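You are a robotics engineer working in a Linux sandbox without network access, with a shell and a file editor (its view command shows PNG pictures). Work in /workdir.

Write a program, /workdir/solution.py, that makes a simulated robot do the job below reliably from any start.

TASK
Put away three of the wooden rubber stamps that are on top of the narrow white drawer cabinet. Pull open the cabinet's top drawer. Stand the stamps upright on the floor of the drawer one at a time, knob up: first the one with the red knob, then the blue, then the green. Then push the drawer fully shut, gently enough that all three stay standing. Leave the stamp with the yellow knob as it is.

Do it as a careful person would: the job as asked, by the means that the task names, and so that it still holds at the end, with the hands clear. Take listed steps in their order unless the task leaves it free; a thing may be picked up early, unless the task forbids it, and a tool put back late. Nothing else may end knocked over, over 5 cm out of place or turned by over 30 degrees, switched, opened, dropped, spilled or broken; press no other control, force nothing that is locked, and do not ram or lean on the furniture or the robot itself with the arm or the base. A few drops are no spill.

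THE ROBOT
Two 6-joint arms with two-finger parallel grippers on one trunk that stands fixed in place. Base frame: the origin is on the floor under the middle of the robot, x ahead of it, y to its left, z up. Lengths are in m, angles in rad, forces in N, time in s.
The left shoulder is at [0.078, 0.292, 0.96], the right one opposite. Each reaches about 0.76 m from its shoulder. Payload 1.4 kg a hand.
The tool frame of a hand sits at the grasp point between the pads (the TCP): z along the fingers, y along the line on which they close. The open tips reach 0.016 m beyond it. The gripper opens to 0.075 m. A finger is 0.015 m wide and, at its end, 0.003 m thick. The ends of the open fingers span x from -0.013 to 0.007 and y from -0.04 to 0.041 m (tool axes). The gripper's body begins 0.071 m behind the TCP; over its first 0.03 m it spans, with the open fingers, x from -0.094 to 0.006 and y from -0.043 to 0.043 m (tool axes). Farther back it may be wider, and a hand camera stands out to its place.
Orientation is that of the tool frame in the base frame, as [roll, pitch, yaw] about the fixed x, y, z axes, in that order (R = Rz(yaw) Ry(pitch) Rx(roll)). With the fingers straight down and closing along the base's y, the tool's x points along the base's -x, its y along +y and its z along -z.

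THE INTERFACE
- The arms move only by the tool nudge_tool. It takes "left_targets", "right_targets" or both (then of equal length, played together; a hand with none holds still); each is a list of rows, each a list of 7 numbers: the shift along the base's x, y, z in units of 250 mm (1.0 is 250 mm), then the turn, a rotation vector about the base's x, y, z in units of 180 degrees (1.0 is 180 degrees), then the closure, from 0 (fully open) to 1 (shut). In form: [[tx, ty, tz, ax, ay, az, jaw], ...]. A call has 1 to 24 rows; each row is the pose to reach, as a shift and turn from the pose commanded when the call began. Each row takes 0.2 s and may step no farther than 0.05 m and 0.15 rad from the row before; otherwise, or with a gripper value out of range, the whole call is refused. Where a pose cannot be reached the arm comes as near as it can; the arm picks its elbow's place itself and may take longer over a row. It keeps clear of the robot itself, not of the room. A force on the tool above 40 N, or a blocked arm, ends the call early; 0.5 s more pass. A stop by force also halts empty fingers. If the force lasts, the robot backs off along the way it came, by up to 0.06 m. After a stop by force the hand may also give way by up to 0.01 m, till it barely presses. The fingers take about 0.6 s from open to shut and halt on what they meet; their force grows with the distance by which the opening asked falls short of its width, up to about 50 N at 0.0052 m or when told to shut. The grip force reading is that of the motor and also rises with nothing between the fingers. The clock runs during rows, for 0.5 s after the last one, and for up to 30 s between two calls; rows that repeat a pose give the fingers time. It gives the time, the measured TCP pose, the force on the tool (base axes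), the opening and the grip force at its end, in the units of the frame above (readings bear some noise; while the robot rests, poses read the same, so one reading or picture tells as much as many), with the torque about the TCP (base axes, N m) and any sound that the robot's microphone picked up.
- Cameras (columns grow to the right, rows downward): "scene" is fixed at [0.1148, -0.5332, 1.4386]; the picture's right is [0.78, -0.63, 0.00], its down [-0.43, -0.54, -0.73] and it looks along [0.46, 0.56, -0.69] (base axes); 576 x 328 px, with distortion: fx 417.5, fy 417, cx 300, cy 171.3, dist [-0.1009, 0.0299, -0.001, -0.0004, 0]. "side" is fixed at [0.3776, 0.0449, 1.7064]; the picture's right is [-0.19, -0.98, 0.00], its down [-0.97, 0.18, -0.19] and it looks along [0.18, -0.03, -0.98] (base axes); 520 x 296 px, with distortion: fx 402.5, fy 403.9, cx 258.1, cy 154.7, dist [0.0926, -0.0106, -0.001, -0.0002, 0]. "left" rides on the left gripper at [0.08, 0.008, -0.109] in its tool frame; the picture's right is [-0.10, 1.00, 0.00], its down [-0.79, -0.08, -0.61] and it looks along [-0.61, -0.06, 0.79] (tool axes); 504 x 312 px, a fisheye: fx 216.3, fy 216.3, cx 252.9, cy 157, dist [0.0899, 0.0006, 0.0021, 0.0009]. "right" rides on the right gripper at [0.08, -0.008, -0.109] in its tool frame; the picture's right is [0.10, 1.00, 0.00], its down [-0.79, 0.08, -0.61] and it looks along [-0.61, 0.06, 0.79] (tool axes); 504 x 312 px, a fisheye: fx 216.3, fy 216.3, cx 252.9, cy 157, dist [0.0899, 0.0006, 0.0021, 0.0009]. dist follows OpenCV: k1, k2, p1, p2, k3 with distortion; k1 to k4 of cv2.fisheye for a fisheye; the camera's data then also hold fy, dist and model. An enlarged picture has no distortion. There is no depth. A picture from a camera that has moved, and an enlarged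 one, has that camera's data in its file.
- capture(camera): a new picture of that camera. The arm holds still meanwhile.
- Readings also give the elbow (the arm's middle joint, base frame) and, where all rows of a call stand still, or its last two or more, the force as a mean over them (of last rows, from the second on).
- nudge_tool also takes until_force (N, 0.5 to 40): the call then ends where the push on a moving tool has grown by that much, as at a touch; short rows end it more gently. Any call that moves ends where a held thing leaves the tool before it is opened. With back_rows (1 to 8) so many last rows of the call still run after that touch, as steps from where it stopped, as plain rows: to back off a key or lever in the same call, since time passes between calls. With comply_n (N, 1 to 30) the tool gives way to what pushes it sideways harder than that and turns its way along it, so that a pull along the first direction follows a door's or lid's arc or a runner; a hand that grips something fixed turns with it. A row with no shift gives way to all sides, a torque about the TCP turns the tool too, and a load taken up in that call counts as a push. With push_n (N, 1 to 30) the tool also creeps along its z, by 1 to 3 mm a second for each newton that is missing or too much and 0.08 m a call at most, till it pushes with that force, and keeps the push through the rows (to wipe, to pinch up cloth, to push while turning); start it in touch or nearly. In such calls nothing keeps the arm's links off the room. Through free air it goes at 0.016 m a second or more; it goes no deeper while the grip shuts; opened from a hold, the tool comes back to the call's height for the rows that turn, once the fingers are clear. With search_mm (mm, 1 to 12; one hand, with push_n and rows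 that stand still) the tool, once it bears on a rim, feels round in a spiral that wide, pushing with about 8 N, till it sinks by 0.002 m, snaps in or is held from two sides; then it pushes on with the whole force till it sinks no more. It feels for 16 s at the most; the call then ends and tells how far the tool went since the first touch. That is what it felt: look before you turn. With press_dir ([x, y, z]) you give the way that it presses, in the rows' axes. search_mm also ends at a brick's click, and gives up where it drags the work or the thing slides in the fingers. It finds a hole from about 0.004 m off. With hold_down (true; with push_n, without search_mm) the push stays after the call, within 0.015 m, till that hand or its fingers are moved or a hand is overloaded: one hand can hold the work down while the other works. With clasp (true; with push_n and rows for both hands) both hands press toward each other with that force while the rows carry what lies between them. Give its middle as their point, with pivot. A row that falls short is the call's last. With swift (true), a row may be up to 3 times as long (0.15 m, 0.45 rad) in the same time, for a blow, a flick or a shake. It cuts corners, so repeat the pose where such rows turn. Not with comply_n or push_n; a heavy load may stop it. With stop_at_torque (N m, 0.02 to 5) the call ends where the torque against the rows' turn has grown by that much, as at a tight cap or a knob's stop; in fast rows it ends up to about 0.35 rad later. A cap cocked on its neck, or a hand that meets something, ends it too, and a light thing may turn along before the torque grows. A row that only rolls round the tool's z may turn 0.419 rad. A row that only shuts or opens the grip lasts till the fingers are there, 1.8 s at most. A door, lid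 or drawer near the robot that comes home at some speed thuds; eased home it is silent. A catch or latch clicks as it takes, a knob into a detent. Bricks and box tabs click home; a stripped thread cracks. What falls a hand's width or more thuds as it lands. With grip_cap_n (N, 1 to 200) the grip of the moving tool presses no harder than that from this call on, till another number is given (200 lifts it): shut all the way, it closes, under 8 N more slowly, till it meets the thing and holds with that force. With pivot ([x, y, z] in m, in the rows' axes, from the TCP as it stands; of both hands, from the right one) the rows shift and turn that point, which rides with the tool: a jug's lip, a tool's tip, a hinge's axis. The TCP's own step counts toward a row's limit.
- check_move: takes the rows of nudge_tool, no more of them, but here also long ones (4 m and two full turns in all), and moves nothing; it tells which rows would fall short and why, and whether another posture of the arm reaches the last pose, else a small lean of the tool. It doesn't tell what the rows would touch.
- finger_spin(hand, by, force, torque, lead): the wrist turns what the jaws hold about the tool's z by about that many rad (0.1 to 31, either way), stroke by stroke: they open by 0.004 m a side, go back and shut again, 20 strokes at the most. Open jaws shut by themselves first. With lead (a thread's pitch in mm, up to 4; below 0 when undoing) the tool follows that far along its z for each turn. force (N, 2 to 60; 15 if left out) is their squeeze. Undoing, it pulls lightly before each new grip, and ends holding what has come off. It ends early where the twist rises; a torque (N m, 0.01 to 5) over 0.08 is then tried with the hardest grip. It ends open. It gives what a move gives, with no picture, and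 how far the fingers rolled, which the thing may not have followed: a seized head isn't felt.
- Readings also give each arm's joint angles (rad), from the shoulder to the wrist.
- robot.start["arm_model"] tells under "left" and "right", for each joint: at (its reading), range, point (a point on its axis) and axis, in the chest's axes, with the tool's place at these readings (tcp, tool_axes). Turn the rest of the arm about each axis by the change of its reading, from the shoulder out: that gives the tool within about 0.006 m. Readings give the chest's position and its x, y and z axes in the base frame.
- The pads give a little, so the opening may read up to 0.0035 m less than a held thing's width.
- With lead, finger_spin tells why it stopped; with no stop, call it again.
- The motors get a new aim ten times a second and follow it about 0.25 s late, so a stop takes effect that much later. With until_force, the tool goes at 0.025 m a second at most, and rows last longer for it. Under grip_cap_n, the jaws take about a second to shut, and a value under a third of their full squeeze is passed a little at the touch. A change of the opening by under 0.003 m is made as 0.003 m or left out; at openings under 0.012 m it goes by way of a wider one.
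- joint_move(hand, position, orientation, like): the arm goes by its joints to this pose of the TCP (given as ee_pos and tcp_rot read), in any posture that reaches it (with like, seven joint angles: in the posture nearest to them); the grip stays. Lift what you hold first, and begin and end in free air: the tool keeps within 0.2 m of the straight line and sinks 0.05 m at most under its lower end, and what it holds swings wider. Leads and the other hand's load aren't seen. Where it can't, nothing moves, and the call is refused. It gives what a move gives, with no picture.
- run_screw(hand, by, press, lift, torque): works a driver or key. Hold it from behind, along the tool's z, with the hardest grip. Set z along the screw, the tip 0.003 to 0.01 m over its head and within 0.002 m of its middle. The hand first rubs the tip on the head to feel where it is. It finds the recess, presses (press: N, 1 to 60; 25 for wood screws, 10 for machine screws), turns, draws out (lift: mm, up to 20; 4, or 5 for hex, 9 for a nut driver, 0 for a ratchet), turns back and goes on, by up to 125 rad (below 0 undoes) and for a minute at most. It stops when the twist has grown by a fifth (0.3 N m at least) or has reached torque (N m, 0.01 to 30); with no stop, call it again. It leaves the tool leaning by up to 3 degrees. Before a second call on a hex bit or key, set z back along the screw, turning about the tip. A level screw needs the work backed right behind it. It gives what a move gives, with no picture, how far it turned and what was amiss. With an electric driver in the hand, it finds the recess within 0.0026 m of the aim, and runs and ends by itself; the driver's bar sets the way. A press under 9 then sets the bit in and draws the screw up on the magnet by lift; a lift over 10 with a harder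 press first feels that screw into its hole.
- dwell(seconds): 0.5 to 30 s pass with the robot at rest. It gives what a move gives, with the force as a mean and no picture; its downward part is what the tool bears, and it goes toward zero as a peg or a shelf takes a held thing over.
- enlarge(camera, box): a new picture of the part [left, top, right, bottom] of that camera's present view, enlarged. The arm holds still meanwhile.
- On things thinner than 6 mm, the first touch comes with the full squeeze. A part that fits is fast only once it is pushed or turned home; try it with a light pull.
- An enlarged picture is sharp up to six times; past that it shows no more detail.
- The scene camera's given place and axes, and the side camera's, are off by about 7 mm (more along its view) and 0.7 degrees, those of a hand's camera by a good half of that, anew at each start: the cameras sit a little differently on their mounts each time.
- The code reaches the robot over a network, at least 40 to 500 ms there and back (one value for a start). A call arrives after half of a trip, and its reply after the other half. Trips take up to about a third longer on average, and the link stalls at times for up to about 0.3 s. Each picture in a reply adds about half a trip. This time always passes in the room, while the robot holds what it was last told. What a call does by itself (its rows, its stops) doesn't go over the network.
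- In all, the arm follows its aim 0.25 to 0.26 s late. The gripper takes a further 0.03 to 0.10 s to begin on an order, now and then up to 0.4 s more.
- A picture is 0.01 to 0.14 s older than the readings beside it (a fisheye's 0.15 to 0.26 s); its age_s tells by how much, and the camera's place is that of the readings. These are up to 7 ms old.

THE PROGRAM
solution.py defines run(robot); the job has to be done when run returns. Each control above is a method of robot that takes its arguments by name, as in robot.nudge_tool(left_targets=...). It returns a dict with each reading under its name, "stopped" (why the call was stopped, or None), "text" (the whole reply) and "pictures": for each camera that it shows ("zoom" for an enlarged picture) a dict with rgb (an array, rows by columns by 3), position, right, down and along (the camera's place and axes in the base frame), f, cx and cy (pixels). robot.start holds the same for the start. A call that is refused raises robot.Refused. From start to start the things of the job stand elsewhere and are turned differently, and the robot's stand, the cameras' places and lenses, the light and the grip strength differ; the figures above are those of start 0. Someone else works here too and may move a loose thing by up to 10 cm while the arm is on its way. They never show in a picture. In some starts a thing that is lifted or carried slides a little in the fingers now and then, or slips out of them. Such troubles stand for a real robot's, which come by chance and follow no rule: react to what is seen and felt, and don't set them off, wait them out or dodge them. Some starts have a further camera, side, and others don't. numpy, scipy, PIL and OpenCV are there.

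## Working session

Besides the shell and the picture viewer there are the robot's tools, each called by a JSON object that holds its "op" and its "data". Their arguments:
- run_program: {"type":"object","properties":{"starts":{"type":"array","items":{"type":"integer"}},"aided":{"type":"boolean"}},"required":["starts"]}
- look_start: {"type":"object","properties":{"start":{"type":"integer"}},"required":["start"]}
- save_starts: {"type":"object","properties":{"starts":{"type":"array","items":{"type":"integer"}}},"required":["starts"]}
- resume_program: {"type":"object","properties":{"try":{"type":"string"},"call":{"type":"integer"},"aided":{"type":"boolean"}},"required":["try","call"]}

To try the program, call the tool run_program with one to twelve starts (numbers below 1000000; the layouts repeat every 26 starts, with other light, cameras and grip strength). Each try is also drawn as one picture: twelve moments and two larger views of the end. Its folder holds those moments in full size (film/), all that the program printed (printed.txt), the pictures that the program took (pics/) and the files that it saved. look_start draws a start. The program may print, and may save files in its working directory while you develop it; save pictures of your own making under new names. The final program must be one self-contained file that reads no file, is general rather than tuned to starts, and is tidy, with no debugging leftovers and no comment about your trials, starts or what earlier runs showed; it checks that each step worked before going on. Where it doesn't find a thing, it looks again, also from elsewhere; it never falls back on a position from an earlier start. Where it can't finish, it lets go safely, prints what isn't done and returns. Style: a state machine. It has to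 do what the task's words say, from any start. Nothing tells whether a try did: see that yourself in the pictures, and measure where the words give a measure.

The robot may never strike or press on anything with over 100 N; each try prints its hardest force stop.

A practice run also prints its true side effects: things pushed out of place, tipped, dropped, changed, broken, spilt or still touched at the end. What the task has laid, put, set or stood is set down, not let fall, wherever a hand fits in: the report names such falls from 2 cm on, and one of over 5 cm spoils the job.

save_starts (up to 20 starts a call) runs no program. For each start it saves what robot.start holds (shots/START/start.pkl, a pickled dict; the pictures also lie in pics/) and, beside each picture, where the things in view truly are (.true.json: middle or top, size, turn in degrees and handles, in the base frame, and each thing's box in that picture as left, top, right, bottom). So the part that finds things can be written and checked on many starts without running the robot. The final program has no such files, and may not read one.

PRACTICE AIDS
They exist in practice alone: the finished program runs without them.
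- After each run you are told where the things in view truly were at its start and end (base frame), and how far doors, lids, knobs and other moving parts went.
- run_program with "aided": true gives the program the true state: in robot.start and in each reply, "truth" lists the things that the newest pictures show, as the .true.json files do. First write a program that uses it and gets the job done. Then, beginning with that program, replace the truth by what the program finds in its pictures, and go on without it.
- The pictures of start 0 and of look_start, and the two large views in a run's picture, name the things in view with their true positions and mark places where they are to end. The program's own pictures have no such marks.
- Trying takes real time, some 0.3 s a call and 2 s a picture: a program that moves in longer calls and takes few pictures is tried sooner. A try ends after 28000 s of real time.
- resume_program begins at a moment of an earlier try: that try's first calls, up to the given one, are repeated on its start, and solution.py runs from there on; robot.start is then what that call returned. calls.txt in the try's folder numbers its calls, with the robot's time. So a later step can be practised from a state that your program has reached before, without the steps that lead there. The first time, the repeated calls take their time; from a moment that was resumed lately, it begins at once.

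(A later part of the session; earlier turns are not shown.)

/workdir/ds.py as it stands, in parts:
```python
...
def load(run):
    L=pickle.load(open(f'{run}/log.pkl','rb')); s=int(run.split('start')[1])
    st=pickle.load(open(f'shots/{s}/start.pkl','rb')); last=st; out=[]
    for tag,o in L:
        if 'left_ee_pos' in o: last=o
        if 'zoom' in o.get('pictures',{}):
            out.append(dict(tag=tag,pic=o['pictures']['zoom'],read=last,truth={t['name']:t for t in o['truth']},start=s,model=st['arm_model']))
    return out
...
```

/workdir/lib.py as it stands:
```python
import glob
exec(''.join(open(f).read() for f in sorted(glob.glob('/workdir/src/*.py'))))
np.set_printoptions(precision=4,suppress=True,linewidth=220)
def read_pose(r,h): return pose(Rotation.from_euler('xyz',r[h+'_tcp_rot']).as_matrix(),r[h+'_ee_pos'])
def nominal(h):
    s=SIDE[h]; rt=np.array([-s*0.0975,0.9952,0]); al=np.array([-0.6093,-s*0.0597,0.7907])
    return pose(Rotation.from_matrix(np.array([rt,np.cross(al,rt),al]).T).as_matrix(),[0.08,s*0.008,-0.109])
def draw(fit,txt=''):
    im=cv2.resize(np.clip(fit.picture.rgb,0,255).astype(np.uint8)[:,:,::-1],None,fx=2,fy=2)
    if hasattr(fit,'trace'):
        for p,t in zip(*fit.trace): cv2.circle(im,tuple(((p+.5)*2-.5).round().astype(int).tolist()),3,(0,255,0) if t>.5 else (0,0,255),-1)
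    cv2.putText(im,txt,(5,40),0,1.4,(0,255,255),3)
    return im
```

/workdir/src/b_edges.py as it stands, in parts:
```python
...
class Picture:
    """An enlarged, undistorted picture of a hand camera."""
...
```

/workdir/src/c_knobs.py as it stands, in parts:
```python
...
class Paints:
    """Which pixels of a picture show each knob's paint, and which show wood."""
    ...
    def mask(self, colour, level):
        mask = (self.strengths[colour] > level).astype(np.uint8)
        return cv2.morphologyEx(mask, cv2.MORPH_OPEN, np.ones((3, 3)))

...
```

{"op": "run_program", "data": {"starts": [208,47,2630,48211,135791,424242,876543,555,64,3001,70000,250013]}}

```text
start 208: the program ran to its end; ended at 250 s after 154 calls; force stops 0; side effects: none; picture: runs/023_start208/film.png
truly, at the start (base frame, m): top drawer middle [0.765, -0.02, 0.537], slid to 0.0 (shut 0.0, open 0.315); thanks stamp middle [0.733, 0.088, 0.648], turned -155.0 degrees; for you stamp middle [0.681, -0.015, 0.648], turned 4.0 degrees; hello stamp middle [0.701, -0.087, 0.648], turned -146.0 degrees; green-backed scouring sponge middle [0.58, 0.225, 0.756]; wooden gift tag middle [0.46, 0.355, 0.741], turned -85.0 degrees; paint brush middle [0.63, 0.296, 0.745], turned 3.0 degrees; wooden plaque middle [0.59, 0.385, 0.743], turned -86.0 degrees; wooden gift tag middle [0.465, 0.45, 0.741], turned -96.0 degrees; paint pot lid middle [0.72, 0.235, 0.776], turned -90.0 degrees; paint pot middle [0.72, 0.235, 0.76], turned -90.0 degrees
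truly, at the end (base frame, m): top drawer middle [0.764, -0.02, 0.537], slid to 0.0005 (shut 0.0, open 0.315); thanks stamp middle [0.847, 0.037, 0.543], turned -132.0 degrees; for you stamp middle [0.843, -0.023, 0.543], turned 18.0 degrees; hello stamp middle [0.826, -0.081, 0.543], turned 168.0 degrees; wooden gift tag middle [0.46, 0.355, 0.741], turned -85.0 degrees; wooden gift tag middle [0.465, 0.45, 0.741], turned -96.0 degrees; green-backed scouring sponge middle [0.58, 0.225, 0.756]; wooden plaque middle [0.59, 0.385, 0.743], turned -86.0 degrees; paper folding stick middle [0.485, 0.575, 0.743], turned -4.0 degrees; paint brush middle [0.63, 0.296, 0.745], turned 3.0 degrees; eraser middle [0.6, 0.51, 0.745], turned -22.0 degrees; glue stick cap middle [0.605, 0.585, 0.816], turned -90.0 degrees; glue stick middle [0.605, 0.585, 0.778], turned -90.0 degrees; paint pot lid middle [0.72, 0.235, 0.776], turned -90.0 degrees; paint pot middle [0.72, 0.235, 0.76], turned -90.0 degrees
truly, parts that move: top drawer slides from 0 (shut) to 315 (open) mm: 0 at the start, 0 to 253.7 on the way, 0.5 at the end; second drawer slides from 0 (shut) to 315 (open) mm: 0 at the start, 0 to 0 on the way, 0 at the end; third drawer slides from 0 (shut) to 315 (open) mm: 0 at the start, 0 to 0 on the way, 0 at the end; fourth drawer slides from 0 (shut) to 315 (open) mm: 0 at the start, 0 to 0 on the way, 0 at the end; gold ink pad lid turns from 0 (shut) to 120 (open) degrees: -0 at the start, -0 to -0 on the way, -0 at the end; fifth drawer slides from 0 (shut) to 315 (open) mm: 0 at the start, 0 to 0 on the way, 0 at the end
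The red, blue and green stamps stand in the top drawer, and it is shut.

start 47: the program ran to its end; ended at 226 s after 150 calls; force stops 1, the hardest at 40 N; side effects: none; picture: runs/023_start47/film.png
truly, at the start (base frame, m): top drawer middle [0.765, 0.03, 0.537], slid to 0.0 (shut 0.0, open 0.315); thanks stamp middle [0.684, 0.102, 0.648], turned -144.0 degrees; for you stamp middle [0.706, 0.043, 0.648], turned -146.0 degrees; hello stamp middle [0.67, -0.05, 0.648], turned -112.0 degrees; green-backed scouring sponge middle [0.58, 0.275, 0.756]; wooden gift tag middle [0.46, 0.405, 0.741], turned -85.0 degrees; wooden gift tag middle [0.465, 0.5, 0.741], turned -96.0 degrees; paint brush middle [0.63, 0.346, 0.745], turned 3.0 degrees; wooden plaque middle [0.59, 0.435, 0.743], turned -86.0 degrees; paint pot lid middle [0.72, 0.285, 0.776], turned -90.0 degrees; paint pot middle [0.72, 0.285, 0.76], turned -90.0 degrees
truly, at the end (base frame, m): top drawer middle [0.765, 0.03, 0.537], slid to 0.0 (shut 0.0, open 0.315); thanks stamp middle [0.86, 0.083, 0.543], turned -102.0 degrees; for you stamp middle [0.841, 0.027, 0.543], turned -137.0 degrees; hello stamp middle [0.87, -0.03, 0.543], turned -135.0 degrees; wooden gift tag middle [0.46, 0.405, 0.741], turned -85.0 degrees; wooden gift tag middle [0.465, 0.5, 0.741], turned -96.0 degrees; green-backed scouring sponge middle [0.58, 0.275, 0.756]; wooden plaque middle [0.59, 0.435, 0.743], turned -86.0 degrees; paint brush middle [0.63, 0.346, 0.745], turned 3.0 degrees; paper folding stick middle [0.485, 0.625, 0.743], turned -4.0 degrees; eraser middle [0.6, 0.56, 0.745], turned -22.0 degrees; paint pot lid middle [0.72, 0.285, 0.776], turned -90.0 degrees;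 glue stick cap middle [0.605, 0.635, 0.816], turned -90.0 degrees; paint pot middle [0.72, 0.285, 0.76], turned -90.0 degrees; glue stick middle [0.605, 0.635, 0.778], turned -90.0 degrees
truly, parts that move: top drawer slides from 0 (shut) to 315 (open) mm: 0 at the start, 0 to 265.8 on the way, 0 at the end; second drawer slides from 0 (shut) to 315 (open) mm: 0 at the start, 0 to 0 on the way, 0 at the end; third drawer slides from 0 (shut) to 315 (open) mm: 0 at the start, 0 to 0 on the way, 0 at the end; fourth drawer slides from 0 (shut) to 315 (open) mm: 0 at the start, 0 to 0 on the way, 0 at the end; gold ink pad lid turns from 0 (shut) to 120 (open) degrees: -0 at the start, -0 to -0 on the way, -0 at the end; fifth drawer slides from 0 (shut) to 315 (open) mm: 0 at the start, 0 to 0 on the way, 0 at the end
The red, blue and green stamps stand in the top drawer, and it is shut.

start 2630: the program ran to its end; ended at 265 s after 147 calls; force stops 0; side effects: none; picture: runs/023_start2630/film.png
truly, at the start (base frame, m): top drawer middle [0.715, 0.03, 0.537], slid to 0.0 (shut 0.0, open 0.315); thanks stamp middle [0.656, 0.137, 0.648], turned 17.0 degrees; for you stamp middle [0.637, 0.048, 0.648], turned -126.0 degrees; hello stamp middle [0.633, -0.09, 0.648], turned -163.0 degrees; green-backed scouring sponge middle [0.53, 0.275, 0.756]; wooden gift tag middle [0.41, 0.405, 0.741], turned -85.0 degrees; paint brush middle [0.58, 0.346, 0.745], turned 3.0 degrees; wooden plaque middle [0.54, 0.435, 0.743], turned -86.0 degrees; wooden gift tag middle [0.415, 0.5, 0.741], turned -96.0 degrees; paint pot lid middle [0.67, 0.285, 0.776], turned -90.0 degrees; paint pot middle [0.67, 0.285, 0.76], turned -90.0 degrees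; eraser middle [0.55, 0.56, 0.745], turned -22.0 degrees; paper folding stick middle [0.435, 0.625, 0.743], turned -4.0 degrees; rinsing jar middle [0.77, 0.285, 0.782], turned -90.0 degrees; gold ink pad lid middle [0.74, 0.417, 0.755], turned to -0.0 degrees (shut 0.0, open 120.0); gold ink pad middle [0.744, 0.417, 0.746], turned -90.0 degrees
truly, at the end (base frame, m): top drawer middle [0.715, 0.03, 0.537], slid to 0.0 (shut 0.0, open 0.315); thanks stamp middle [0.816, 0.092, 0.543], turned 47.0 degrees; for you stamp middle [0.78, 0.026, 0.543], turned -134.0 degrees; hello stamp middle [0.824, -0.026, 0.543], turned 166.0 degrees; wooden gift tag middle [0.41, 0.405, 0.741], turned -85.0 degrees; wooden gift tag middle [0.415, 0.5, 0.741], turned -96.0 degrees; green-backed scouring sponge middle [0.53, 0.275, 0.756]; wooden plaque middle [0.54, 0.435, 0.743], turned -86.0 degrees; paint brush middle [0.58, 0.346, 0.745], turned 3.0 degrees; paper folding stick middle [0.435, 0.625, 0.743], turned -4.0 degrees; eraser middle [0.55, 0.56, 0.745], turned -22.0 degrees; paint pot lid middle [0.67, 0.285, 0.776], turned -90.0 degrees; paint pot middle [0.67, 0.285, 0.76], turned -90.0 degrees; glue stick cap middle [0.555, 0.635, 0.816], turned -90.0 degrees; glue stick middle [0.555, 0.635, 0.778], turned -90.0 degrees
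truly, parts that move: top drawer slides from 0 (shut) to 315 (open) mm: 0 at the start, 0 to 264.2 on the way, 0 at the end; gold ink pad lid turns from 0 (shut) to 120 (open) degrees: -0 at the start, -0 to -0 on the way, -0 at the end; second drawer slides from 0 (shut) to 315 (open) mm: 0 at the start, 0 to 0 on the way, 0 at the end; third drawer slides from 0 (shut) to 315 (open) mm: 0 at the start, 0 to 0 on the way, 0 at the end; fourth drawer slides from 0 (shut) to 315 (open) mm: 0 at the start, 0 to 0 on the way, 0 at the end
The red, blue and green stamps stand in the top drawer, and it is shut.

start 48211: the program ran to its end; ended at 205 s after 138 calls; force stops 0; side effects: none; picture: runs/023_start48211/film.png
truly, at the start (base frame, m): top drawer middle [0.715, 0.08, 0.537], slid to 0.0 (shut 0.0, open 0.315); thanks stamp middle [0.685, 0.112, 0.648], turned 6.0 degrees; for you stamp middle [0.621, 0.049, 0.648], turned 13.0 degrees; hello stamp middle [0.638, -0.038, 0.648], turned 58.0 degrees; green-backed scouring sponge middle [0.53, 0.325, 0.756]; wooden gift tag middle [0.41, 0.455, 0.741], turned -85.0 degrees; paint brush middle [0.58, 0.396, 0.745], turned 3.0 degrees; paint pot lid middle [0.67, 0.335, 0.776], turned -90.0 degrees; paint pot middle [0.67, 0.335, 0.76], turned -90.0 degrees; wooden plaque middle [0.54, 0.485, 0.743], turned -86.0 degrees; wooden gift tag middle [0.415, 0.55, 0.741], turned -96.0 degrees
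truly, at the end (base frame, m): top drawer middle [0.715, 0.08, 0.537], slid to 0.0 (shut 0.0, open 0.315); thanks stamp middle [0.813, 0.141, 0.543], turned 44.0 degrees; for you stamp middle [0.796, 0.077, 0.543], turned 28.0 degrees; hello stamp middle [0.75, 0.022, 0.543], turned 36.0 degrees; wooden gift tag middle [0.41, 0.455, 0.741], turned -85.0 degrees; green-backed scouring sponge middle [0.53, 0.325, 0.756]; wooden gift tag middle [0.415, 0.55, 0.741], turned -96.0 degrees; wooden plaque middle [0.54, 0.485, 0.743], turned -86.0 degrees; paint brush middle [0.58, 0.396, 0.745], turned 3.0 degrees; paint pot lid middle [0.67, 0.335, 0.776], turned -90.0 degrees; paint pot middle [0.67, 0.335, 0.76], turned -90.0 degrees; eraser middle [0.55, 0.61, 0.745], turned -22.0 degrees; paper folding stick middle [0.435, 0.675, 0.743], turned -4.0 degrees; glue stick cap middle [0.555, 0.685, 0.816], turned -90.0 degrees
truly, parts that move: top drawer slides from 0 (shut) to 315 (open) mm: 0 at the start, 0 to 259 on the way, 0 at the end; second drawer slides from 0 (shut) to 315 (open) mm: 0 at the start, 0 to 0 on the way, 0 at the end; third drawer slides from 0 (shut) to 315 (open) mm: 0 at the start, 0 to 0 on the way, 0 at the end; fourth drawer slides from 0 (shut) to 315 (open) mm: 0 at the start, 0 to 0 on the way, 0 at the end; gold ink pad lid turns from 0 (shut) to 120 (open) degrees: -0 at the start, -0 to -0 on the way, -0 at the end; fifth drawer slides from 0 (shut) to 315 (open) mm: 0 at the start, 0 to 0 on the way, 0 at the end
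The red, blue and green stamps stand in the top drawer, and it is shut.

start 135791: the program ran to its end; ended at 222 s after 145 calls; force stops 0; side effects: none; picture: runs/023_start135791/film.png
truly, at the start (base frame, m): top drawer middle [0.715, 0.03, 0.537], slid to 0.0 (shut 0.0, open 0.315); thanks stamp middle [0.64, 0.069, 0.648], turned -156.0 degrees; for you stamp middle [0.66, 0.004, 0.648], turned -30.0 degrees; hello stamp middle [0.669, -0.086, 0.648], turned 74.0 degrees; green-backed scouring sponge middle [0.53, 0.275, 0.756]; wooden gift tag middle [0.41, 0.405, 0.741], turned -85.0 degrees; paint brush middle [0.58, 0.346, 0.745], turned 3.0 degrees; paint pot lid middle [0.67, 0.285, 0.776], turned -90.0 degrees; paint pot middle [0.67, 0.285, 0.76], turned -90.0 degrees; wooden plaque middle [0.54, 0.435, 0.743], turned -86.0 degrees; wooden gift tag middle [0.415, 0.5, 0.741], turned -96.0 degrees; rinsing jar middle [0.77, 0.285, 0.782], turned -90.0 degrees
truly, at the end (base frame, m): top drawer middle [0.714, 0.03, 0.537], slid to 0.0002 (shut 0.0, open 0.315); thanks stamp middle [0.81, 0.088, 0.543], turned -118.0 degrees; for you stamp middle [0.794, 0.026, 0.543], turned -8.0 degrees; hello stamp middle [0.778, -0.026, 0.543], turned 29.0 degrees; wooden gift tag middle [0.41, 0.405, 0.741], turned -85.0 degrees; wooden gift tag middle [0.415, 0.5, 0.741], turned -96.0 degrees; green-backed scouring sponge middle [0.53, 0.275, 0.756]; wooden plaque middle [0.54, 0.435, 0.743], turned -86.0 degrees; paint brush middle [0.58, 0.346, 0.745], turned 3.0 degrees; paper folding stick middle [0.435, 0.625, 0.743], turned -4.0 degrees; eraser middle [0.55, 0.56, 0.745], turned -22.0 degrees; paint pot lid middle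 [0.67, 0.285, 0.776], turned -90.0 degrees; paint pot middle [0.67, 0.285, 0.76], turned -90.0 degrees; glue stick cap middle [0.555, 0.635, 0.816], turned -90.0 degrees; glue stick middle [0.555, 0.635, 0.778], turned -90.0 degrees
truly, parts that move: top drawer slides from 0 (shut) to 315 (open) mm: 0 at the start, 0 to 256 on the way, 0.2 at the end; second drawer slides from 0 (shut) to 315 (open) mm: 0 at the start, 0 to 0 on the way, 0 at the end; third drawer slides from 0 (shut) to 315 (open) mm: 0 at the start, 0 to 0 on the way, 0 at the end; fourth drawer slides from 0 (shut) to 315 (open) mm: 0 at the start, 0 to 0 on the way, 0 at the end; gold ink pad lid turns from 0 (shut) to 120 (open) degrees: -0 at the start, -0 to -0 on the way, -0 at the end; fifth drawer slides from 0 (shut) to 315 (open) mm: 0 at the start, 0 to 0 on the way, 0 at the end
The red, blue and green stamps stand in the top drawer, and it is shut.

start 424242: the program ran to its end; ended at 236 s after 155 calls; force stops 0; side effects: none; picture: runs/023_start424242/film.png
truly, at the start (base frame, m): top drawer middle [0.765, -0.02, 0.537], slid to 0.0 (shut 0.0, open 0.315); thanks stamp middle [0.733, 0.088, 0.648], turned -155.0 degrees; for you stamp middle [0.681, -0.015, 0.648], turned 4.0 degrees; hello stamp middle [0.701, -0.087, 0.648], turned -146.0 degrees; green-backed scouring sponge middle [0.58, 0.225, 0.756]; wooden gift tag middle [0.46, 0.355, 0.741], turned -85.0 degrees; paint brush middle [0.63, 0.296, 0.745], turned 3.0 degrees; wooden gift tag middle [0.465, 0.45, 0.741], turned -96.0 degrees; wooden plaque middle [0.59, 0.385, 0.743], turned -86.0 degrees; paint pot lid middle [0.72, 0.235, 0.776], turned -90.0 degrees; paint pot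 middle [0.72, 0.235, 0.76], turned -90.0 degrees
truly, at the end (base frame, m): top drawer middle [0.764, -0.02, 0.537], slid to 0.0003 (shut 0.0, open 0.315); thanks stamp middle [0.847, 0.038, 0.543], turned -132.0 degrees; for you stamp middle [0.828, -0.023, 0.543], turned 5.0 degrees; hello stamp middle [0.861, -0.08, 0.543], turned -168.0 degrees; wooden gift tag middle [0.46, 0.355, 0.741], turned -85.0 degrees; wooden gift tag middle [0.465, 0.45, 0.741], turned -96.0 degrees; green-backed scouring sponge middle [0.58, 0.225, 0.756]; wooden plaque middle [0.59, 0.385, 0.743], turned -86.0 degrees; paper folding stick middle [0.485, 0.575, 0.743], turned -4.0 degrees; paint brush middle [0.63, 0.296, 0.745], turned 3.0 degrees; eraser middle [0.6, 0.51, 0.745], turned -22.0 degrees; glue stick cap middle [0.605, 0.585, 0.816], turned -90.0 degrees; glue stick middle [0.605, 0.585, 0.778], turned -90.0 degrees; paint pot lid middle [0.72, 0.235, 0.776], turned -90.0 degrees; paint pot middle [0.72, 0.235, 0.76], turned -90.0 degrees
truly, parts that move: top drawer slides from 0 (shut) to 315 (open) mm: 0 at the start, 0 to 254.3 on the way, 0.3 at the end; second drawer slides from 0 (shut) to 315 (open) mm: 0 at the start, 0 to 0 on the way, 0 at the end; third drawer slides from 0 (shut) to 315 (open) mm: 0 at the start, 0 to 0 on the way, 0 at the end; fourth drawer slides from 0 (shut) to 315 (open) mm: 0 at the start, 0 to 0 on the way, 0 at the end; gold ink pad lid turns from 0 (shut) to 120 (open) degrees: -0 at the start, -0 to -0 on the way, -0 at the end; fifth drawer slides from 0 (shut) to 315 (open) mm: 0 at the start, 0 to 0 on the way, 0 at the end
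The red, blue and green stamps stand in the top drawer, and it is shut.

start 876543: the program ran to its end; ended at 233 s after 144 calls; force stops 0; side effects: none; picture: runs/023_start876543/film.png
truly, at the start (base frame, m): top drawer middle [0.665, 0.03, 0.537], slid to 0.0 (shut 0.0, open 0.315); thanks stamp middle [0.574, 0.141, 0.648], turned 92.0 degrees; for you stamp middle [0.619, 0.088, 0.648], turned 108.0 degrees; hello stamp middle [0.585, -0.017, 0.648], turned 28.0 degrees; green-backed scouring sponge middle [0.48, 0.275, 0.756]; wooden gift tag middle [0.36, 0.405, 0.741], turned -85.0 degrees; paint brush middle [0.53, 0.346, 0.745], turned 3.0 degrees; paint pot lid middle [0.62, 0.285, 0.776], turned -90.0 degrees; paint pot middle [0.62, 0.285, 0.76], turned -90.0 degrees; wooden plaque middle [0.49, 0.435, 0.743], turned -86.0 degrees; wooden gift tag middle [0.365, 0.5, 0.741], turned -96.0 degrees; rinsing jar middle [0.72, 0.285, 0.782], turned -90.0 degrees
truly, at the end (base frame, m): top drawer middle [0.665, 0.03, 0.537], slid to 0.0 (shut 0.0, open 0.315); thanks stamp middle [0.741, 0.089, 0.543], turned 115.0 degrees; for you stamp middle [0.707, 0.021, 0.543], turned 63.0 degrees; hello stamp middle [0.644, -0.032, 0.543], turned 28.0 degrees; wooden gift tag middle [0.36, 0.405, 0.741], turned -85.0 degrees; green-backed scouring sponge middle [0.48, 0.275, 0.756]; wooden gift tag middle [0.365, 0.5, 0.741], turned -96.0 degrees; wooden plaque middle [0.49, 0.435, 0.743], turned -86.0 degrees; paint brush middle [0.53, 0.346, 0.745], turned 3.0 degrees; paint pot lid middle [0.62, 0.285, 0.776], turned -90.0 degrees; paint pot middle [0.62, 0.285, 0.76], turned -90.0 degrees; eraser middle [0.5, 0.56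, 0.745], turned -22.0 degrees; paper folding stick middle [0.385, 0.625, 0.743], turned -4.0 degrees; glue stick cap middle [0.505, 0.635, 0.816], turned -90.0 degrees; glue stick middle [0.505, 0.635, 0.778], turned -90.0 degrees; gold ink pad lid middle [0.69, 0.417, 0.755], turned to -0.0 degrees (shut 0.0, open 120.0)
truly, parts that move: top drawer slides from 0 (shut) to 315 (open) mm: 0 at the start, 0 to 236.4 on the way, 0 at the end; gold ink pad lid turns from 0 (shut) to 120 (open) degrees: -0 at the start, -0 to -0 on the way, -0 at the end; second drawer slides from 0 (shut) to 315 (open) mm: 0 at the start, 0 to 0 on the way, 0 at the end; third drawer slides from 0 (shut) to 315 (open) mm: 0 at the start, 0 to 0 on the way, 0 at the end; fourth drawer slides from 0 (shut) to 315 (open) mm: 0 at the start, 0 to 0 on the way, 0 at the end; fifth drawer slides from 0 (shut) to 315 (open) mm: 0 at the start, 0 to 0 on the way, 0 at the end
The red, blue and green stamps stand in the top drawer, and it is shut.

start 555: the program ran to its end; ended at 185 s after 119 calls; force stops 0; side effects: none; picture: runs/023_start555/film.png
truly, at the start (base frame, m): top drawer middle [0.715, 0.03, 0.537], slid to 0.0 (shut 0.0, open 0.315); thanks stamp middle [0.63, 0.08, 0.648], turned 76.0 degrees; for you stamp middle [0.676, -0.028, 0.648], turned 61.0 degrees; hello stamp middle [0.641, -0.098, 0.648], turned 12.0 degrees; green-backed scouring sponge middle [0.53, 0.275, 0.756]; wooden gift tag middle [0.41, 0.405, 0.741], turned -85.0 degrees; paint brush middle [0.58, 0.346, 0.745], turned 3.0 degrees; wooden plaque middle [0.54, 0.435, 0.743], turned -86.0 degrees; paint pot lid middle [0.67, 0.285, 0.776], turned -90.0 degrees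; wooden gift tag middle [0.415, 0.5, 0.741], turned -96.0 degrees; paint pot middle [0.67, 0.285, 0.76], turned -90.0 degrees; rinsing jar middle [0.77, 0.285, 0.782], turned -90.0 degrees; eraser middle [0.55, 0.56, 0.745], turned -22.0 degrees
truly, at the end (base frame, m): top drawer middle [0.456, 0.03, 0.537], slid to 0.259 (shut 0.0, open 0.315); thanks stamp middle [0.559, 0.09, 0.543], turned 106.0 degrees; top drawer inside top [0.529, 0.03, 0.516], turned -90.0 degrees; for you stamp middle [0.676, -0.028, 0.648], turned 61.0 degrees; hello stamp middle [0.641, -0.098, 0.648], turned 12.0 degrees; wooden gift tag middle [0.41, 0.405, 0.741], turned -85.0 degrees; wooden gift tag middle [0.415, 0.5, 0.741], turned -96.0 degrees; green-backed scouring sponge middle [0.53, 0.275, 0.756]; wooden plaque middle [0.54, 0.435, 0.743], turned -86.0 degrees; paint brush middle [0.58, 0.346, 0.745], turned 3.0 degrees; paper folding stick middle [0.435, 0.625, 0.743], turned -4.0 degrees; eraser middle [0.55, 0.56, 0.745], turned -22.0 degrees; paint pot lid middle [0.67, 0.285, 0.776], turned -90.0 degrees; paint pot middle [0.67, 0.285, 0.76], turned -90.0 degrees; glue stick cap middle [0.555, 0.635, 0.816], turned -90.0 degrees; glue stick middle [0.555, 0.635, 0.778], turned -90.0 degrees
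truly, parts that move: top drawer slides from 0 (shut) to 315 (open) mm: 0 at the start, 0 to 259 on the way, 259 at the end; second drawer slides from 0 (shut) to 315 (open) mm: 0 at the start, 0 to 0 on the way, 0 at the end; third drawer slides from 0 (shut) to 315 (open) mm: 0 at the start, 0 to 0 on the way, 0 at the end; fourth drawer slides from 0 (shut) to 315 (open) mm: 0 at the start, 0 to 0 on the way, 0 at the end; gold ink pad lid turns from 0 (shut) to 120 (open) degrees: -0 at the start, -0 to -0 on the way, -0 at the end
Stopped, as the blue stamp was not found. Not done: putting the blue stamp away, putting the green stamp away, shutting the drawer on all three.

start 64: the program ran to its end; ended at 216 s after 142 calls; force stops 0; side effects: none; picture: runs/023_start64/film.png
truly, at the start (base frame, m): top drawer middle [0.715, 0.08, 0.537], slid to 0.0 (shut 0.0, open 0.315); thanks stamp middle [0.682, 0.162, 0.648], turned -76.0 degrees; for you stamp middle [0.639, 0.044, 0.648], turned -53.0 degrees; hello stamp middle [0.678, -0.031, 0.648], turned -175.0 degrees; green-backed scouring sponge middle [0.53, 0.325, 0.756]; wooden gift tag middle [0.41, 0.455, 0.741], turned -85.0 degrees; paint brush middle [0.58, 0.396, 0.745], turned 3.0 degrees; paint pot lid middle [0.67, 0.335, 0.776], turned -90.0 degrees; paint pot middle [0.67, 0.335, 0.76], turned -90.0 degrees; wooden plaque middle [0.54, 0.485, 0.743], turned -86.0 degrees; wooden gift tag middle [0.415, 0.55, 0.741], turned -96.0 degrees
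truly, at the end (base frame, m): top drawer middle [0.715, 0.08, 0.537], slid to 0.0 (shut 0.0, open 0.315); thanks stamp middle [0.811, 0.139, 0.543], turned -39.0 degrees; for you stamp middle [0.774, 0.074, 0.543], turned -8.0 degrees; hello stamp middle [0.811, 0.021, 0.543], turned 154.0 degrees; wooden gift tag middle [0.41, 0.455, 0.741], turned -85.0 degrees; green-backed scouring sponge middle [0.53, 0.325, 0.756]; wooden gift tag middle [0.415, 0.55, 0.741], turned -96.0 degrees; wooden plaque middle [0.54, 0.485, 0.743], turned -86.0 degrees; paint brush middle [0.58, 0.396, 0.745], turned 3.0 degrees; paint pot lid middle [0.67, 0.335, 0.776], turned -90.0 degrees; paint pot middle [0.67, 0.335, 0.76], turned -90.0 degrees; eraser middle [0.55, 0.61, 0.745], turned -22.0 degrees; paper folding stick middle [0.435, 0.675, 0.743], turned -4.0 degrees; glue stick cap middle [0.555, 0.685, 0.816], turned -90.0 degrees
truly, parts that move: top drawer slides from 0 (shut) to 315 (open) mm: 0 at the start, 0 to 257.7 on the way, 0 at the end; second drawer slides from 0 (shut) to 315 (open) mm: 0 at the start, 0 to 0 on the way, 0 at the end; third drawer slides from 0 (shut) to 315 (open) mm: 0 at the start, 0 to 0 on the way, 0 at the end; fourth drawer slides from 0 (shut) to 315 (open) mm: 0 at the start, 0 to 0 on the way, 0 at the end; gold ink pad lid turns from 0 (shut) to 120 (open) degrees: -0 at the start, -0 to -0 on the way, -0 at the end; fifth drawer slides from 0 (shut) to 315 (open) mm: 0 at the start, 0 to 0 on the way, 0 at the end
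The red, blue and green stamps stand in the top drawer, and it is shut.

start 3001: the program ran to its end; ended at 221 s after 143 calls; force stops 0; side effects: none; picture: runs/023_start3001/film.png
truly, at the start (base frame, m): top drawer middle [0.715, 0.03, 0.537], slid to 0.0 (shut 0.0, open 0.315); thanks stamp middle [0.696, 0.106, 0.648], turned -126.0 degrees; for you stamp middle [0.661, 0.037, 0.648], turned 53.0 degrees; hello stamp middle [0.691, -0.034, 0.648], turned -45.0 degrees; green-backed scouring sponge middle [0.53, 0.275, 0.756]; wooden gift tag middle [0.41, 0.405, 0.741], turned -85.0 degrees; paint brush middle [0.58, 0.346, 0.745], turned 3.0 degrees; wooden gift tag middle [0.415, 0.5, 0.741], turned -96.0 degrees; paint pot lid middle [0.67, 0.285, 0.776], turned -90.0 degrees; wooden plaque middle [0.54, 0.435, 0.743], turned -86.0 degrees; paint pot middle [0.67, 0.285, 0.76], turned -90.0 degrees
truly, at the end (base frame, m): top drawer middle [0.714, 0.03, 0.537], slid to 0.0001 (shut 0.0, open 0.315); thanks stamp middle [0.813, 0.09, 0.543], turned -91.0 degrees; for you stamp middle [0.798, 0.027, 0.543], turned 75.0 degrees; hello stamp middle [0.777, -0.032, 0.543], turned -97.0 degrees; wooden gift tag middle [0.41, 0.405, 0.741], turned -85.0 degrees; wooden gift tag middle [0.415, 0.5, 0.741], turned -96.0 degrees; green-backed scouring sponge middle [0.53, 0.275, 0.756]; wooden plaque middle [0.54, 0.435, 0.743], turned -86.0 degrees; paint brush middle [0.58, 0.346, 0.745], turned 3.0 degrees; paper folding stick middle [0.435, 0.625, 0.743], turned -4.0 degrees; eraser middle [0.55, 0.56, 0.745], turned -22.0 degrees; paint pot lid middle [0.67, 0.285, 0.776], turned -90.0 degrees; paint pot middle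 [0.67, 0.285, 0.76], turned -90.0 degrees; glue stick cap middle [0.555, 0.635, 0.816], turned -90.0 degrees; glue stick middle [0.555, 0.635, 0.778], turned -90.0 degrees
truly, parts that move: top drawer slides from 0 (shut) to 315 (open) mm: 0 at the start, 0 to 258.9 on the way, 0.1 at the end; second drawer slides from 0 (shut) to 315 (open) mm: 0 at the start, 0 to 0 on the way, 0 at the end; third drawer slides from 0 (shut) to 315 (open) mm: 0 at the start, 0 to 0 on the way, 0 at the end; fourth drawer slides from 0 (shut) to 315 (open) mm: 0 at the start, 0 to 0 on the way, 0 at the end; gold ink pad lid turns from 0 (shut) to 120 (open) degrees: -0 at the start, -0 to -0 on the way, -0 at the end; fifth drawer slides from 0 (shut) to 315 (open) mm: 0 at the start, 0 to 0 on the way, 0 at the end
The red, blue and green stamps stand in the top drawer, and it is shut.

start 70000: the program ran to its end; ended at 232 s after 141 calls; force stops 0; side effects: none; picture: runs/023_start70000/film.png
truly, at the start (base frame, m): top drawer middle [0.715, 0.08, 0.537], slid to 0.0 (shut 0.0, open 0.315); thanks stamp middle [0.665, 0.193, 0.648], turned 174.0 degrees; for you stamp middle [0.617, 0.136, 0.648], turned 58.0 degrees; hello stamp middle [0.638, 0.002, 0.648], turned -101.0 degrees; green-backed scouring sponge middle [0.53, 0.325, 0.756]; wooden gift tag middle [0.41, 0.455, 0.741], turned -85.0 degrees; paint brush middle [0.58, 0.396, 0.745], turned 3.0 degrees; paint pot lid middle [0.67, 0.335, 0.776], turned -90.0 degrees; wooden plaque middle [0.54, 0.485, 0.743], turned -86.0 degrees; wooden gift tag middle [0.415, 0.55, 0.741], turned -96.0 degrees; paint pot middle [0.67, 0.335, 0.76], turned -90.0 degrees
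truly, at the end (base frame, m): top drawer middle [0.715, 0.08, 0.537], slid to 0.0 (shut 0.0, open 0.315); thanks stamp middle [0.806, 0.138, 0.543], turned -170.0 degrees; for you stamp middle [0.772, 0.08, 0.543], turned 51.0 degrees; hello stamp middle [0.805, 0.021, 0.543], turned -130.0 degrees; wooden gift tag middle [0.41, 0.455, 0.741], turned -85.0 degrees; green-backed scouring sponge middle [0.53, 0.325, 0.756]; wooden gift tag middle [0.415, 0.55, 0.741], turned -96.0 degrees; wooden plaque middle [0.54, 0.485, 0.743], turned -86.0 degrees; paint brush middle [0.58, 0.396, 0.745], turned 3.0 degrees; paint pot lid middle [0.67, 0.335, 0.776], turned -90.0 degrees; paint pot middle [0.67, 0.335, 0.76], turned -90.0 degrees; eraser middle [0.55, 0.61, 0.745], turned -22.0 degrees; paper folding stick middle [0.435, 0.675, 0.743], turned -4.0 degrees; glue stick cap middle [0.555, 0.685, 0.816], turned -90.0 degrees
truly, parts that move: top drawer slides from 0 (shut) to 315 (open) mm: 0 at the start, 0 to 252.3 on the way, 0 at the end; second drawer slides from 0 (shut) to 315 (open) mm: 0 at the start, 0 to 0 on the way, 0 at the end; third drawer slides from 0 (shut) to 315 (open) mm: 0 at the start, 0 to 0 on the way, 0 at the end; fourth drawer slides from 0 (shut) to 315 (open) mm: 0 at the start, 0 to 0 on the way, 0 at the end; gold ink pad lid turns from 0 (shut) to 120 (open) degrees: -0 at the start, -0 to -0 on the way, -0 at the end; fifth drawer slides from 0 (shut) to 315 (open) mm: 0 at the start, 0 to 0 on the way, 0 at the end
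The red, blue and green stamps stand in the top drawer, and it is shut.

start 250013: the program ran to its end; ended at 219 s after 139 calls; force stops 0; side effects: none; picture: runs/023_start250013/film.png
truly, at the start (base frame, m): top drawer middle [0.715, 0.08, 0.537], slid to 0.0 (shut 0.0, open 0.315); thanks stamp middle [0.69, 0.139, 0.648], turned 19.0 degrees; for you stamp middle [0.634, 0.065, 0.648], turned 79.0 degrees; hello stamp middle [0.655, -0.025, 0.648], turned -134.0 degrees; green-backed scouring sponge middle [0.53, 0.325, 0.756]; wooden gift tag middle [0.41, 0.455, 0.741], turned -85.0 degrees; paint brush middle [0.58, 0.396, 0.745], turned 3.0 degrees; paint pot lid middle [0.67, 0.335, 0.776], turned -90.0 degrees; paint pot middle [0.67, 0.335, 0.76], turned -90.0 degrees; wooden plaque middle [0.54, 0.485, 0.743], turned -86.0 degrees; wooden gift tag middle [0.415, 0.55, 0.741], turned -96.0 degrees; rinsing jar middle [0.77, 0.335, 0.782], turned -90.0 degrees; gold ink pad lid middle [0.74, 0.467, 0.755], turned to -0.0 degrees (shut 0.0, open 120.0); eraser middle [0.55, 0.61, 0.745], turned -22.0 degrees; gold ink pad middle [0.744, 0.467, 0.746], turned -90.0 degrees; congrats stamp middle [0.74, 0.08, 0.648], turned -90.0 degrees
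truly, at the end (base frame, m): top drawer middle [0.715, 0.08, 0.537], slid to 0.0 (shut 0.0, open 0.315); thanks stamp middle [0.814, 0.137, 0.543], turned 56.0 degrees; for you stamp middle [0.773, 0.08, 0.543], turned 127.0 degrees; hello stamp middle [0.81, 0.024, 0.543], turned -164.0 degrees; wooden gift tag middle [0.41, 0.455, 0.741], turned -85.0 degrees; green-backed scouring sponge middle [0.53, 0.325, 0.756]; wooden gift tag middle [0.415, 0.55, 0.741], turned -96.0 degrees; wooden plaque middle [0.54, 0.485, 0.743], turned -86.0 degrees; paint brush middle [0.58, 0.396, 0.745], turned 3.0 degrees; paint pot lid middle [0.67, 0.335, 0.776], turned -90.0 degrees; paint pot middle [0.67, 0.335, 0.76], turned -90.0 degrees; eraser middle [0.55, 0.61, 0.745], turned -22.0 degrees; paper folding stick middle [0.435, 0.675, 0.743], turned -4.0 degrees; glue stick cap middle [0.555, 0.685, 0.816], turned -90.0 degrees
truly, parts that move: top drawer slides from 0 (shut) to 315 (open) mm: 0 at the start, 0 to 258.8 on the way, 0 at the end; gold ink pad lid turns from 0 (shut) to 120 (open) degrees: -0 at the start, -0 to -0 on the way, -0 at the end; second drawer slides from 0 (shut) to 315 (open) mm: 0 at the start, 0 to 0 on the way, 0 at the end; third drawer slides from 0 (shut) to 315 (open) mm: 0 at the start, 0 to 0 on the way, 0 at the end; fourth drawer slides from 0 (shut) to 315 (open) mm: 0 at the start, 0 to 0 on the way, 0 at the end; fifth drawer slides from 0 (shut) to 315 (open) mm: 0 at the start, 0 to 0 on the way, 0 at the end
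The red, blue and green stamps stand in the top drawer, and it is shut.
```

```bash
cd /workdir; ls runs/023_start555 runs/023_start555/pics | head -80; cat mont.py; grep -n -i "stop" runs/023_start47/calls.txt | cut -c1-300; head -5 runs/023_start47/calls.txt | cut -c1-250
```

```text
runs/023_start555:
calls.txt
film
film.png
pics
printed.txt
solution.py

runs/023_start555/pics:
000_left.json
000_left.png
000_right.json
000_right.png
000_scene.json
000_scene.png
000_side.json
000_side.png
002_zoom.json
002_zoom.png
004_zoom.json
004_zoom.png
009_zoom.json
009_zoom.png
013_zoom.json
013_zoom.png
016_zoom.json
016_zoom.png
020_zoom.json
020_zoom.png
025_zoom.json
025_zoom.png
028_zoom.json
028_zoom.png
049_zoom.json
049_zoom.png
055_zoom.json
055_zoom.png
060_zoom.json
060_zoom.png
065_zoom.json
065_zoom.png
075_zoom.json
075_zoom.png
085_zoom.json
085_zoom.png
092_zoom.json
092_zoom.png
096_zoom.json
096_zoom.png
099_zoom.json
099_zoom.png
103_zoom.json
103_zoom.png
106_zoom.json
106_zoom.png
110_zoom.json
110_zoom.png
113_zoom.json
113_zoom.png
117_zoom.json
117_zoom.png
120_zoom.json
120_zoom.png
124_zoom.json
124_zoom.png
127_zoom.json
127_zoom.png
131_zoom.json
131_zoom.png
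134_zoom.json
134_zoom.png
137_zoom.json
137_zoom.png
141_zoom.json
141_zoom.png
import pickle,sys,numpy as np,cv2
cam=sys.argv[1]; ss=eval(sys.argv[2]); out=sys.argv[3]
ims=[]
for s in ss:
    d=pickle.load(open(f'shots/{s}/start.pkl','rb'))
    im=d['pictures'][cam]['rgb'][:,:,::-1].copy()
    im=cv2.resize(im,(560,320))
    cv2.putText(im,str(s),(5,20),0,0.7,(0,255,255),2)
    ims.append(im)
while len(ims)%3: ims.append(ims[0]*0)
cv2.imwrite(out,np.vstack([np.hstack(ims[i:i+3]) for i in range(0,len(ims),3)]))
1 1.1 s dwell
2 1.2 s enlarge
3 2.5 s dwell
4 2.6 s enlarge
5 4.1 s nudge_tool
```

```bash
cd /workdir; cat > mz.py <<'E'
import sys,cv2,numpy as np
run=sys.argv[1]; ns=[int(x) for x in sys.argv[2].split(',')]; w=int(sys.argv[3]) if len(sys.argv)>3 else 400
ims=[]
for n in ns:
    im=cv2.imread(f'runs/{run}/pics/{n:03d}_zoom.png'); im=cv2.resize(im,(w,w),interpolation=cv2.INTER_AREA); cv2.putText(im,str(n),(5,20),0,0.7,(0,255,255),2); ims.append(im)
k=1600//w
while len(ims)%k and len(ims)>k: ims.append(ims[0]*0)
cv2.imwrite('v/s.png',np.vstack([np.hstack(ims[i:i+k]) for i in range(0,len(ims),k)]))
E
python3 mz.py 023_start555 13,16,20,55,60,92,96,99,103,113,127,131; cat runs/023_start555/pics/096_zoom.json
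```

```text
{"position": [0.4307, -0.0189, 0.8012], "right": [-0.2941, 0.9557, 0.0128], "down": [0.2747, 0.0718, 0.9589], "along": [0.9154, 0.2855, -0.2836], "f": 317.6, "cx": 251.6, "cy": 305.7, "age_s": 0.177}
```

View /workdir/v/s.png

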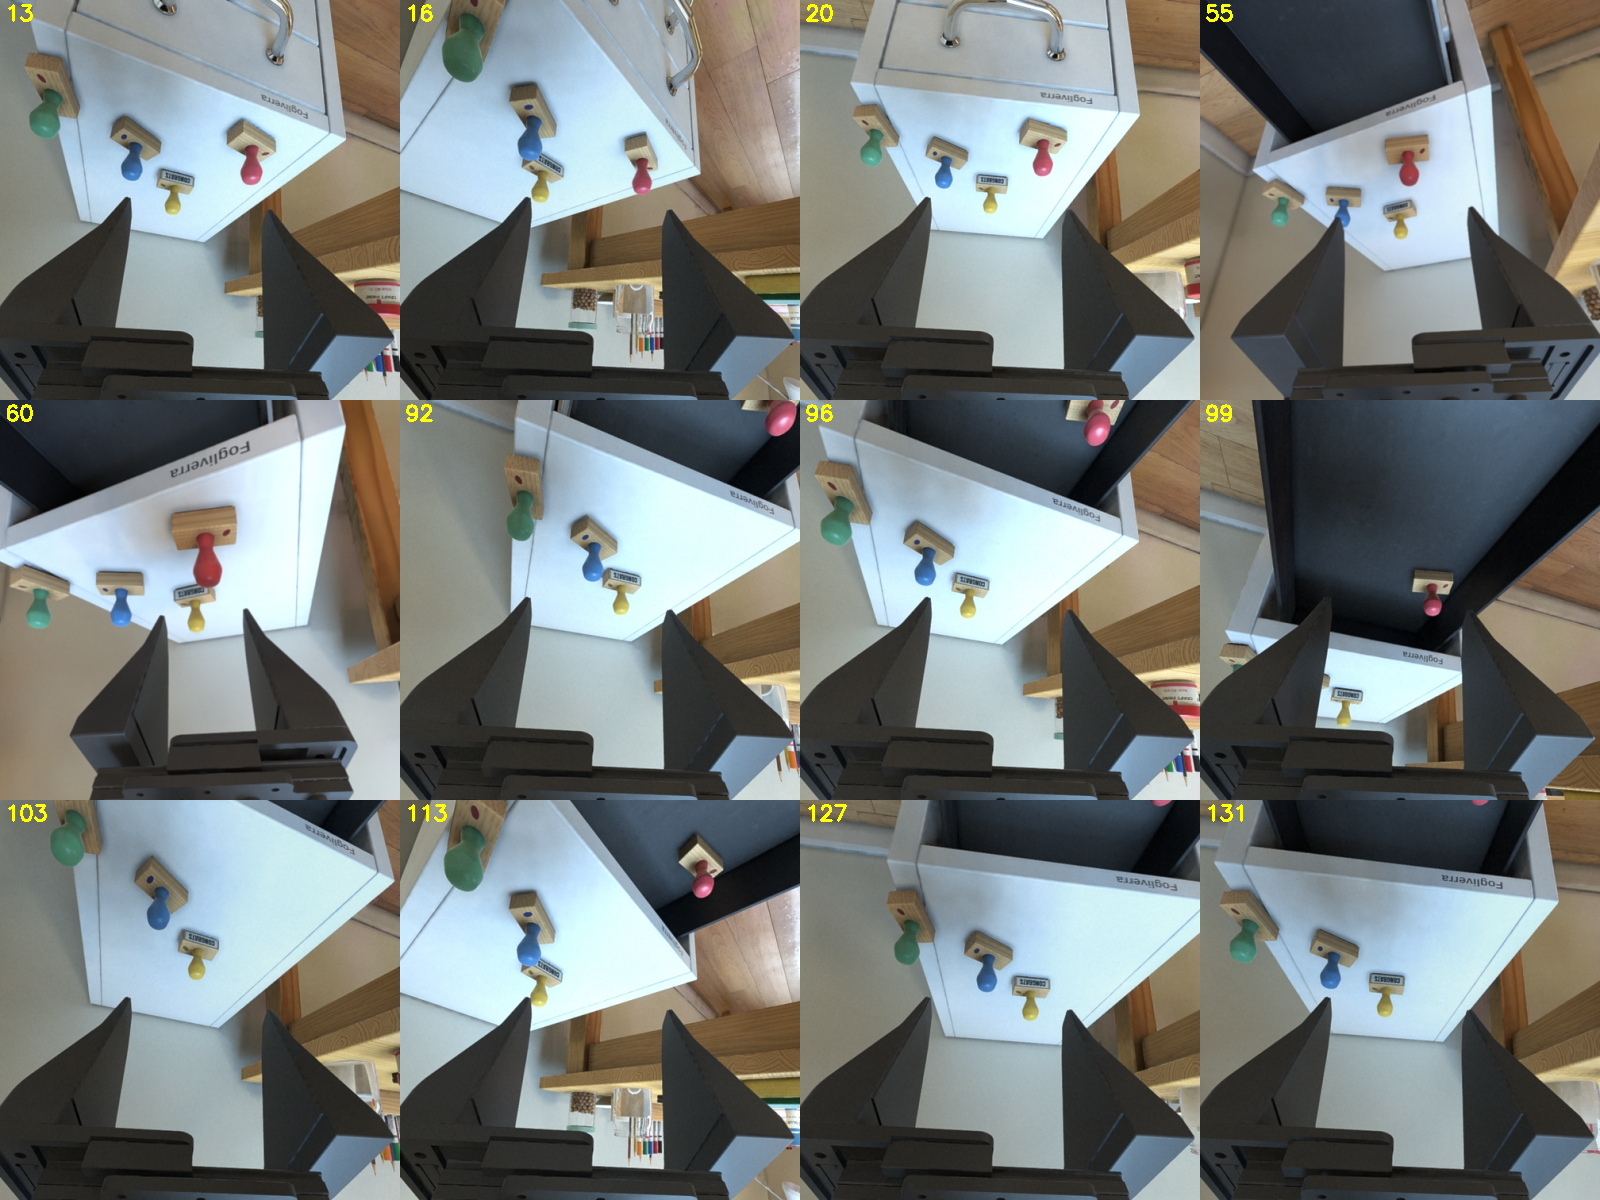

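```bash
cd /workdir; cat > t23.py <<'E'
import sys,json; from solution import *
ims=[]
for n in [13,20,60,92,96,103,113,131]:
    d=json.load(open(f'runs/023_start555/pics/{n:03d}_zoom.json')); d['rgb']=cv2.imread(f'runs/023_start555/pics/{n:03d}_zoom.png')[:,:,::-1]
    p=Paints(Picture(d),np.eye(4)); im=d['rgb'][:,:,::-1].copy()
    im[p.mask('blue',0.45)>0]=(255,255,0); im[p.mask('blue',0.7)>0]=(0,255,255); im[p.masks['blue']>0]=(0,0,255)
    ims.append(cv2.resize(im,(400,400)))
cv2.imwrite('v/s.png',np.vstack([np.hstack(ims[:4]),np.hstack(ims[4:])]))
E
python3 t23.py; cat t20.py; cat t21.py; cat show.py
```

```text
from show import *
import sys
out={}
runs=sorted(glob.glob('runs/01[6-9]_*')+glob.glob('runs/021*'))
for r in runs[int(sys.argv[2])::2]:
    for n,p in pics(r[5:]).items():
        if 'pose' not in p: continue
        P=picture(p); pa=Paints(P,p['pose']@p['mount'])
        for c in COLOURS:
            s=resting_stamp(pa.blobs(c),p['slide'],c in ORDER)
            out[r[5:],n,c]=None if s is None else (s.head,s.axis,s.match,s.sigma)
pickle.dump(out,open(sys.argv[1]+sys.argv[2]+'.pkl','wb'))
import pickle,sys,numpy as np
ld=lambda n:{**pickle.load(open(n+'0.pkl','rb')),**pickle.load(open(n+'1.pkl','rb'))}
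A,B=ld(sys.argv[1]),ld(sys.argv[2]); f=lambda s:None if s is None else f"{(s[0]*1000).round()} {s[1].round(1)} m{s[2]:.2f} s{s[3]*1000:.1f}"
good=lambda s:s is not None and s[2]>0.8 and s[3]<=0.006
print(len(A),sum(map(good,A.values())),sum(map(good,B.values())))
for k in sorted(A):
    a,b=A[k],B[k]
    if (good(a)!=good(b) and (a is None or b is None or abs(a[2]-b[2])>0.05)) or (a and b and (good(a) or good(b)) and np.linalg.norm(a[0]-b[0])>0.004): print(k,f(a),'->',f(b))
import sys,pickle
from lib import *
def pics(run): return {p['n']:p for k,p in pickle.load(open(f'/workdir/runs/{run}/log.pkl','rb')) if k=='pic'}
def picture(p):
    P=Picture(dict(rgb=p['rgb'],f=p['f'],cx=p['centre'][0],cy=p['centre'][1])); P.hide_gripper(p['mount'],p['read'][p['hand']+'_gripper_width']); return P
def tile(ims,cols=3,w=520):
    ims=[cv2.resize(i,(w,w*i.shape[0]//i.shape[1]),interpolation=cv2.INTER_AREA) for i in ims]
    while len(ims)%cols: ims.append(ims[0]*0)
    return np.vstack([np.hstack(ims[i:i+cols]) for i in range(0,len(ims),cols)])
if __name__=='__main__':
    ims=[]
    for a in sys.argv[1:]:
        run,ns=a.split(':'); ps=pics(run)
        for n in ns.split(','):
            p=ps[int(n)]; P=picture(p); im=p['rgb'][:,:,::-1].copy()
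            im=cv2.resize(im,None,fx=2,fy=2)
            c=cv2.findContours(cv2.resize(P.hidden,None,fx=2,fy=2),cv2.RETR_LIST,cv2.CHAIN_APPROX_NONE)[0]; cv2.drawContours(im,c,-1,(255,0,255),1)
            if p.get('trace') is not None:
                for q,t in zip(*p['trace']): cv2.circle(im,tuple(((q+.5)*2-.5).round().astype(int).tolist()),2,(0,255,0) if t>.5 else (0,0,255),-1)
            cv2.putText(im,f'{run}:{n}',(5,30),0,1,(0,255,255),2); ims.append(im)
    cv2.imwrite('v/s.png',tile(ims,min(3,len(ims))))
```

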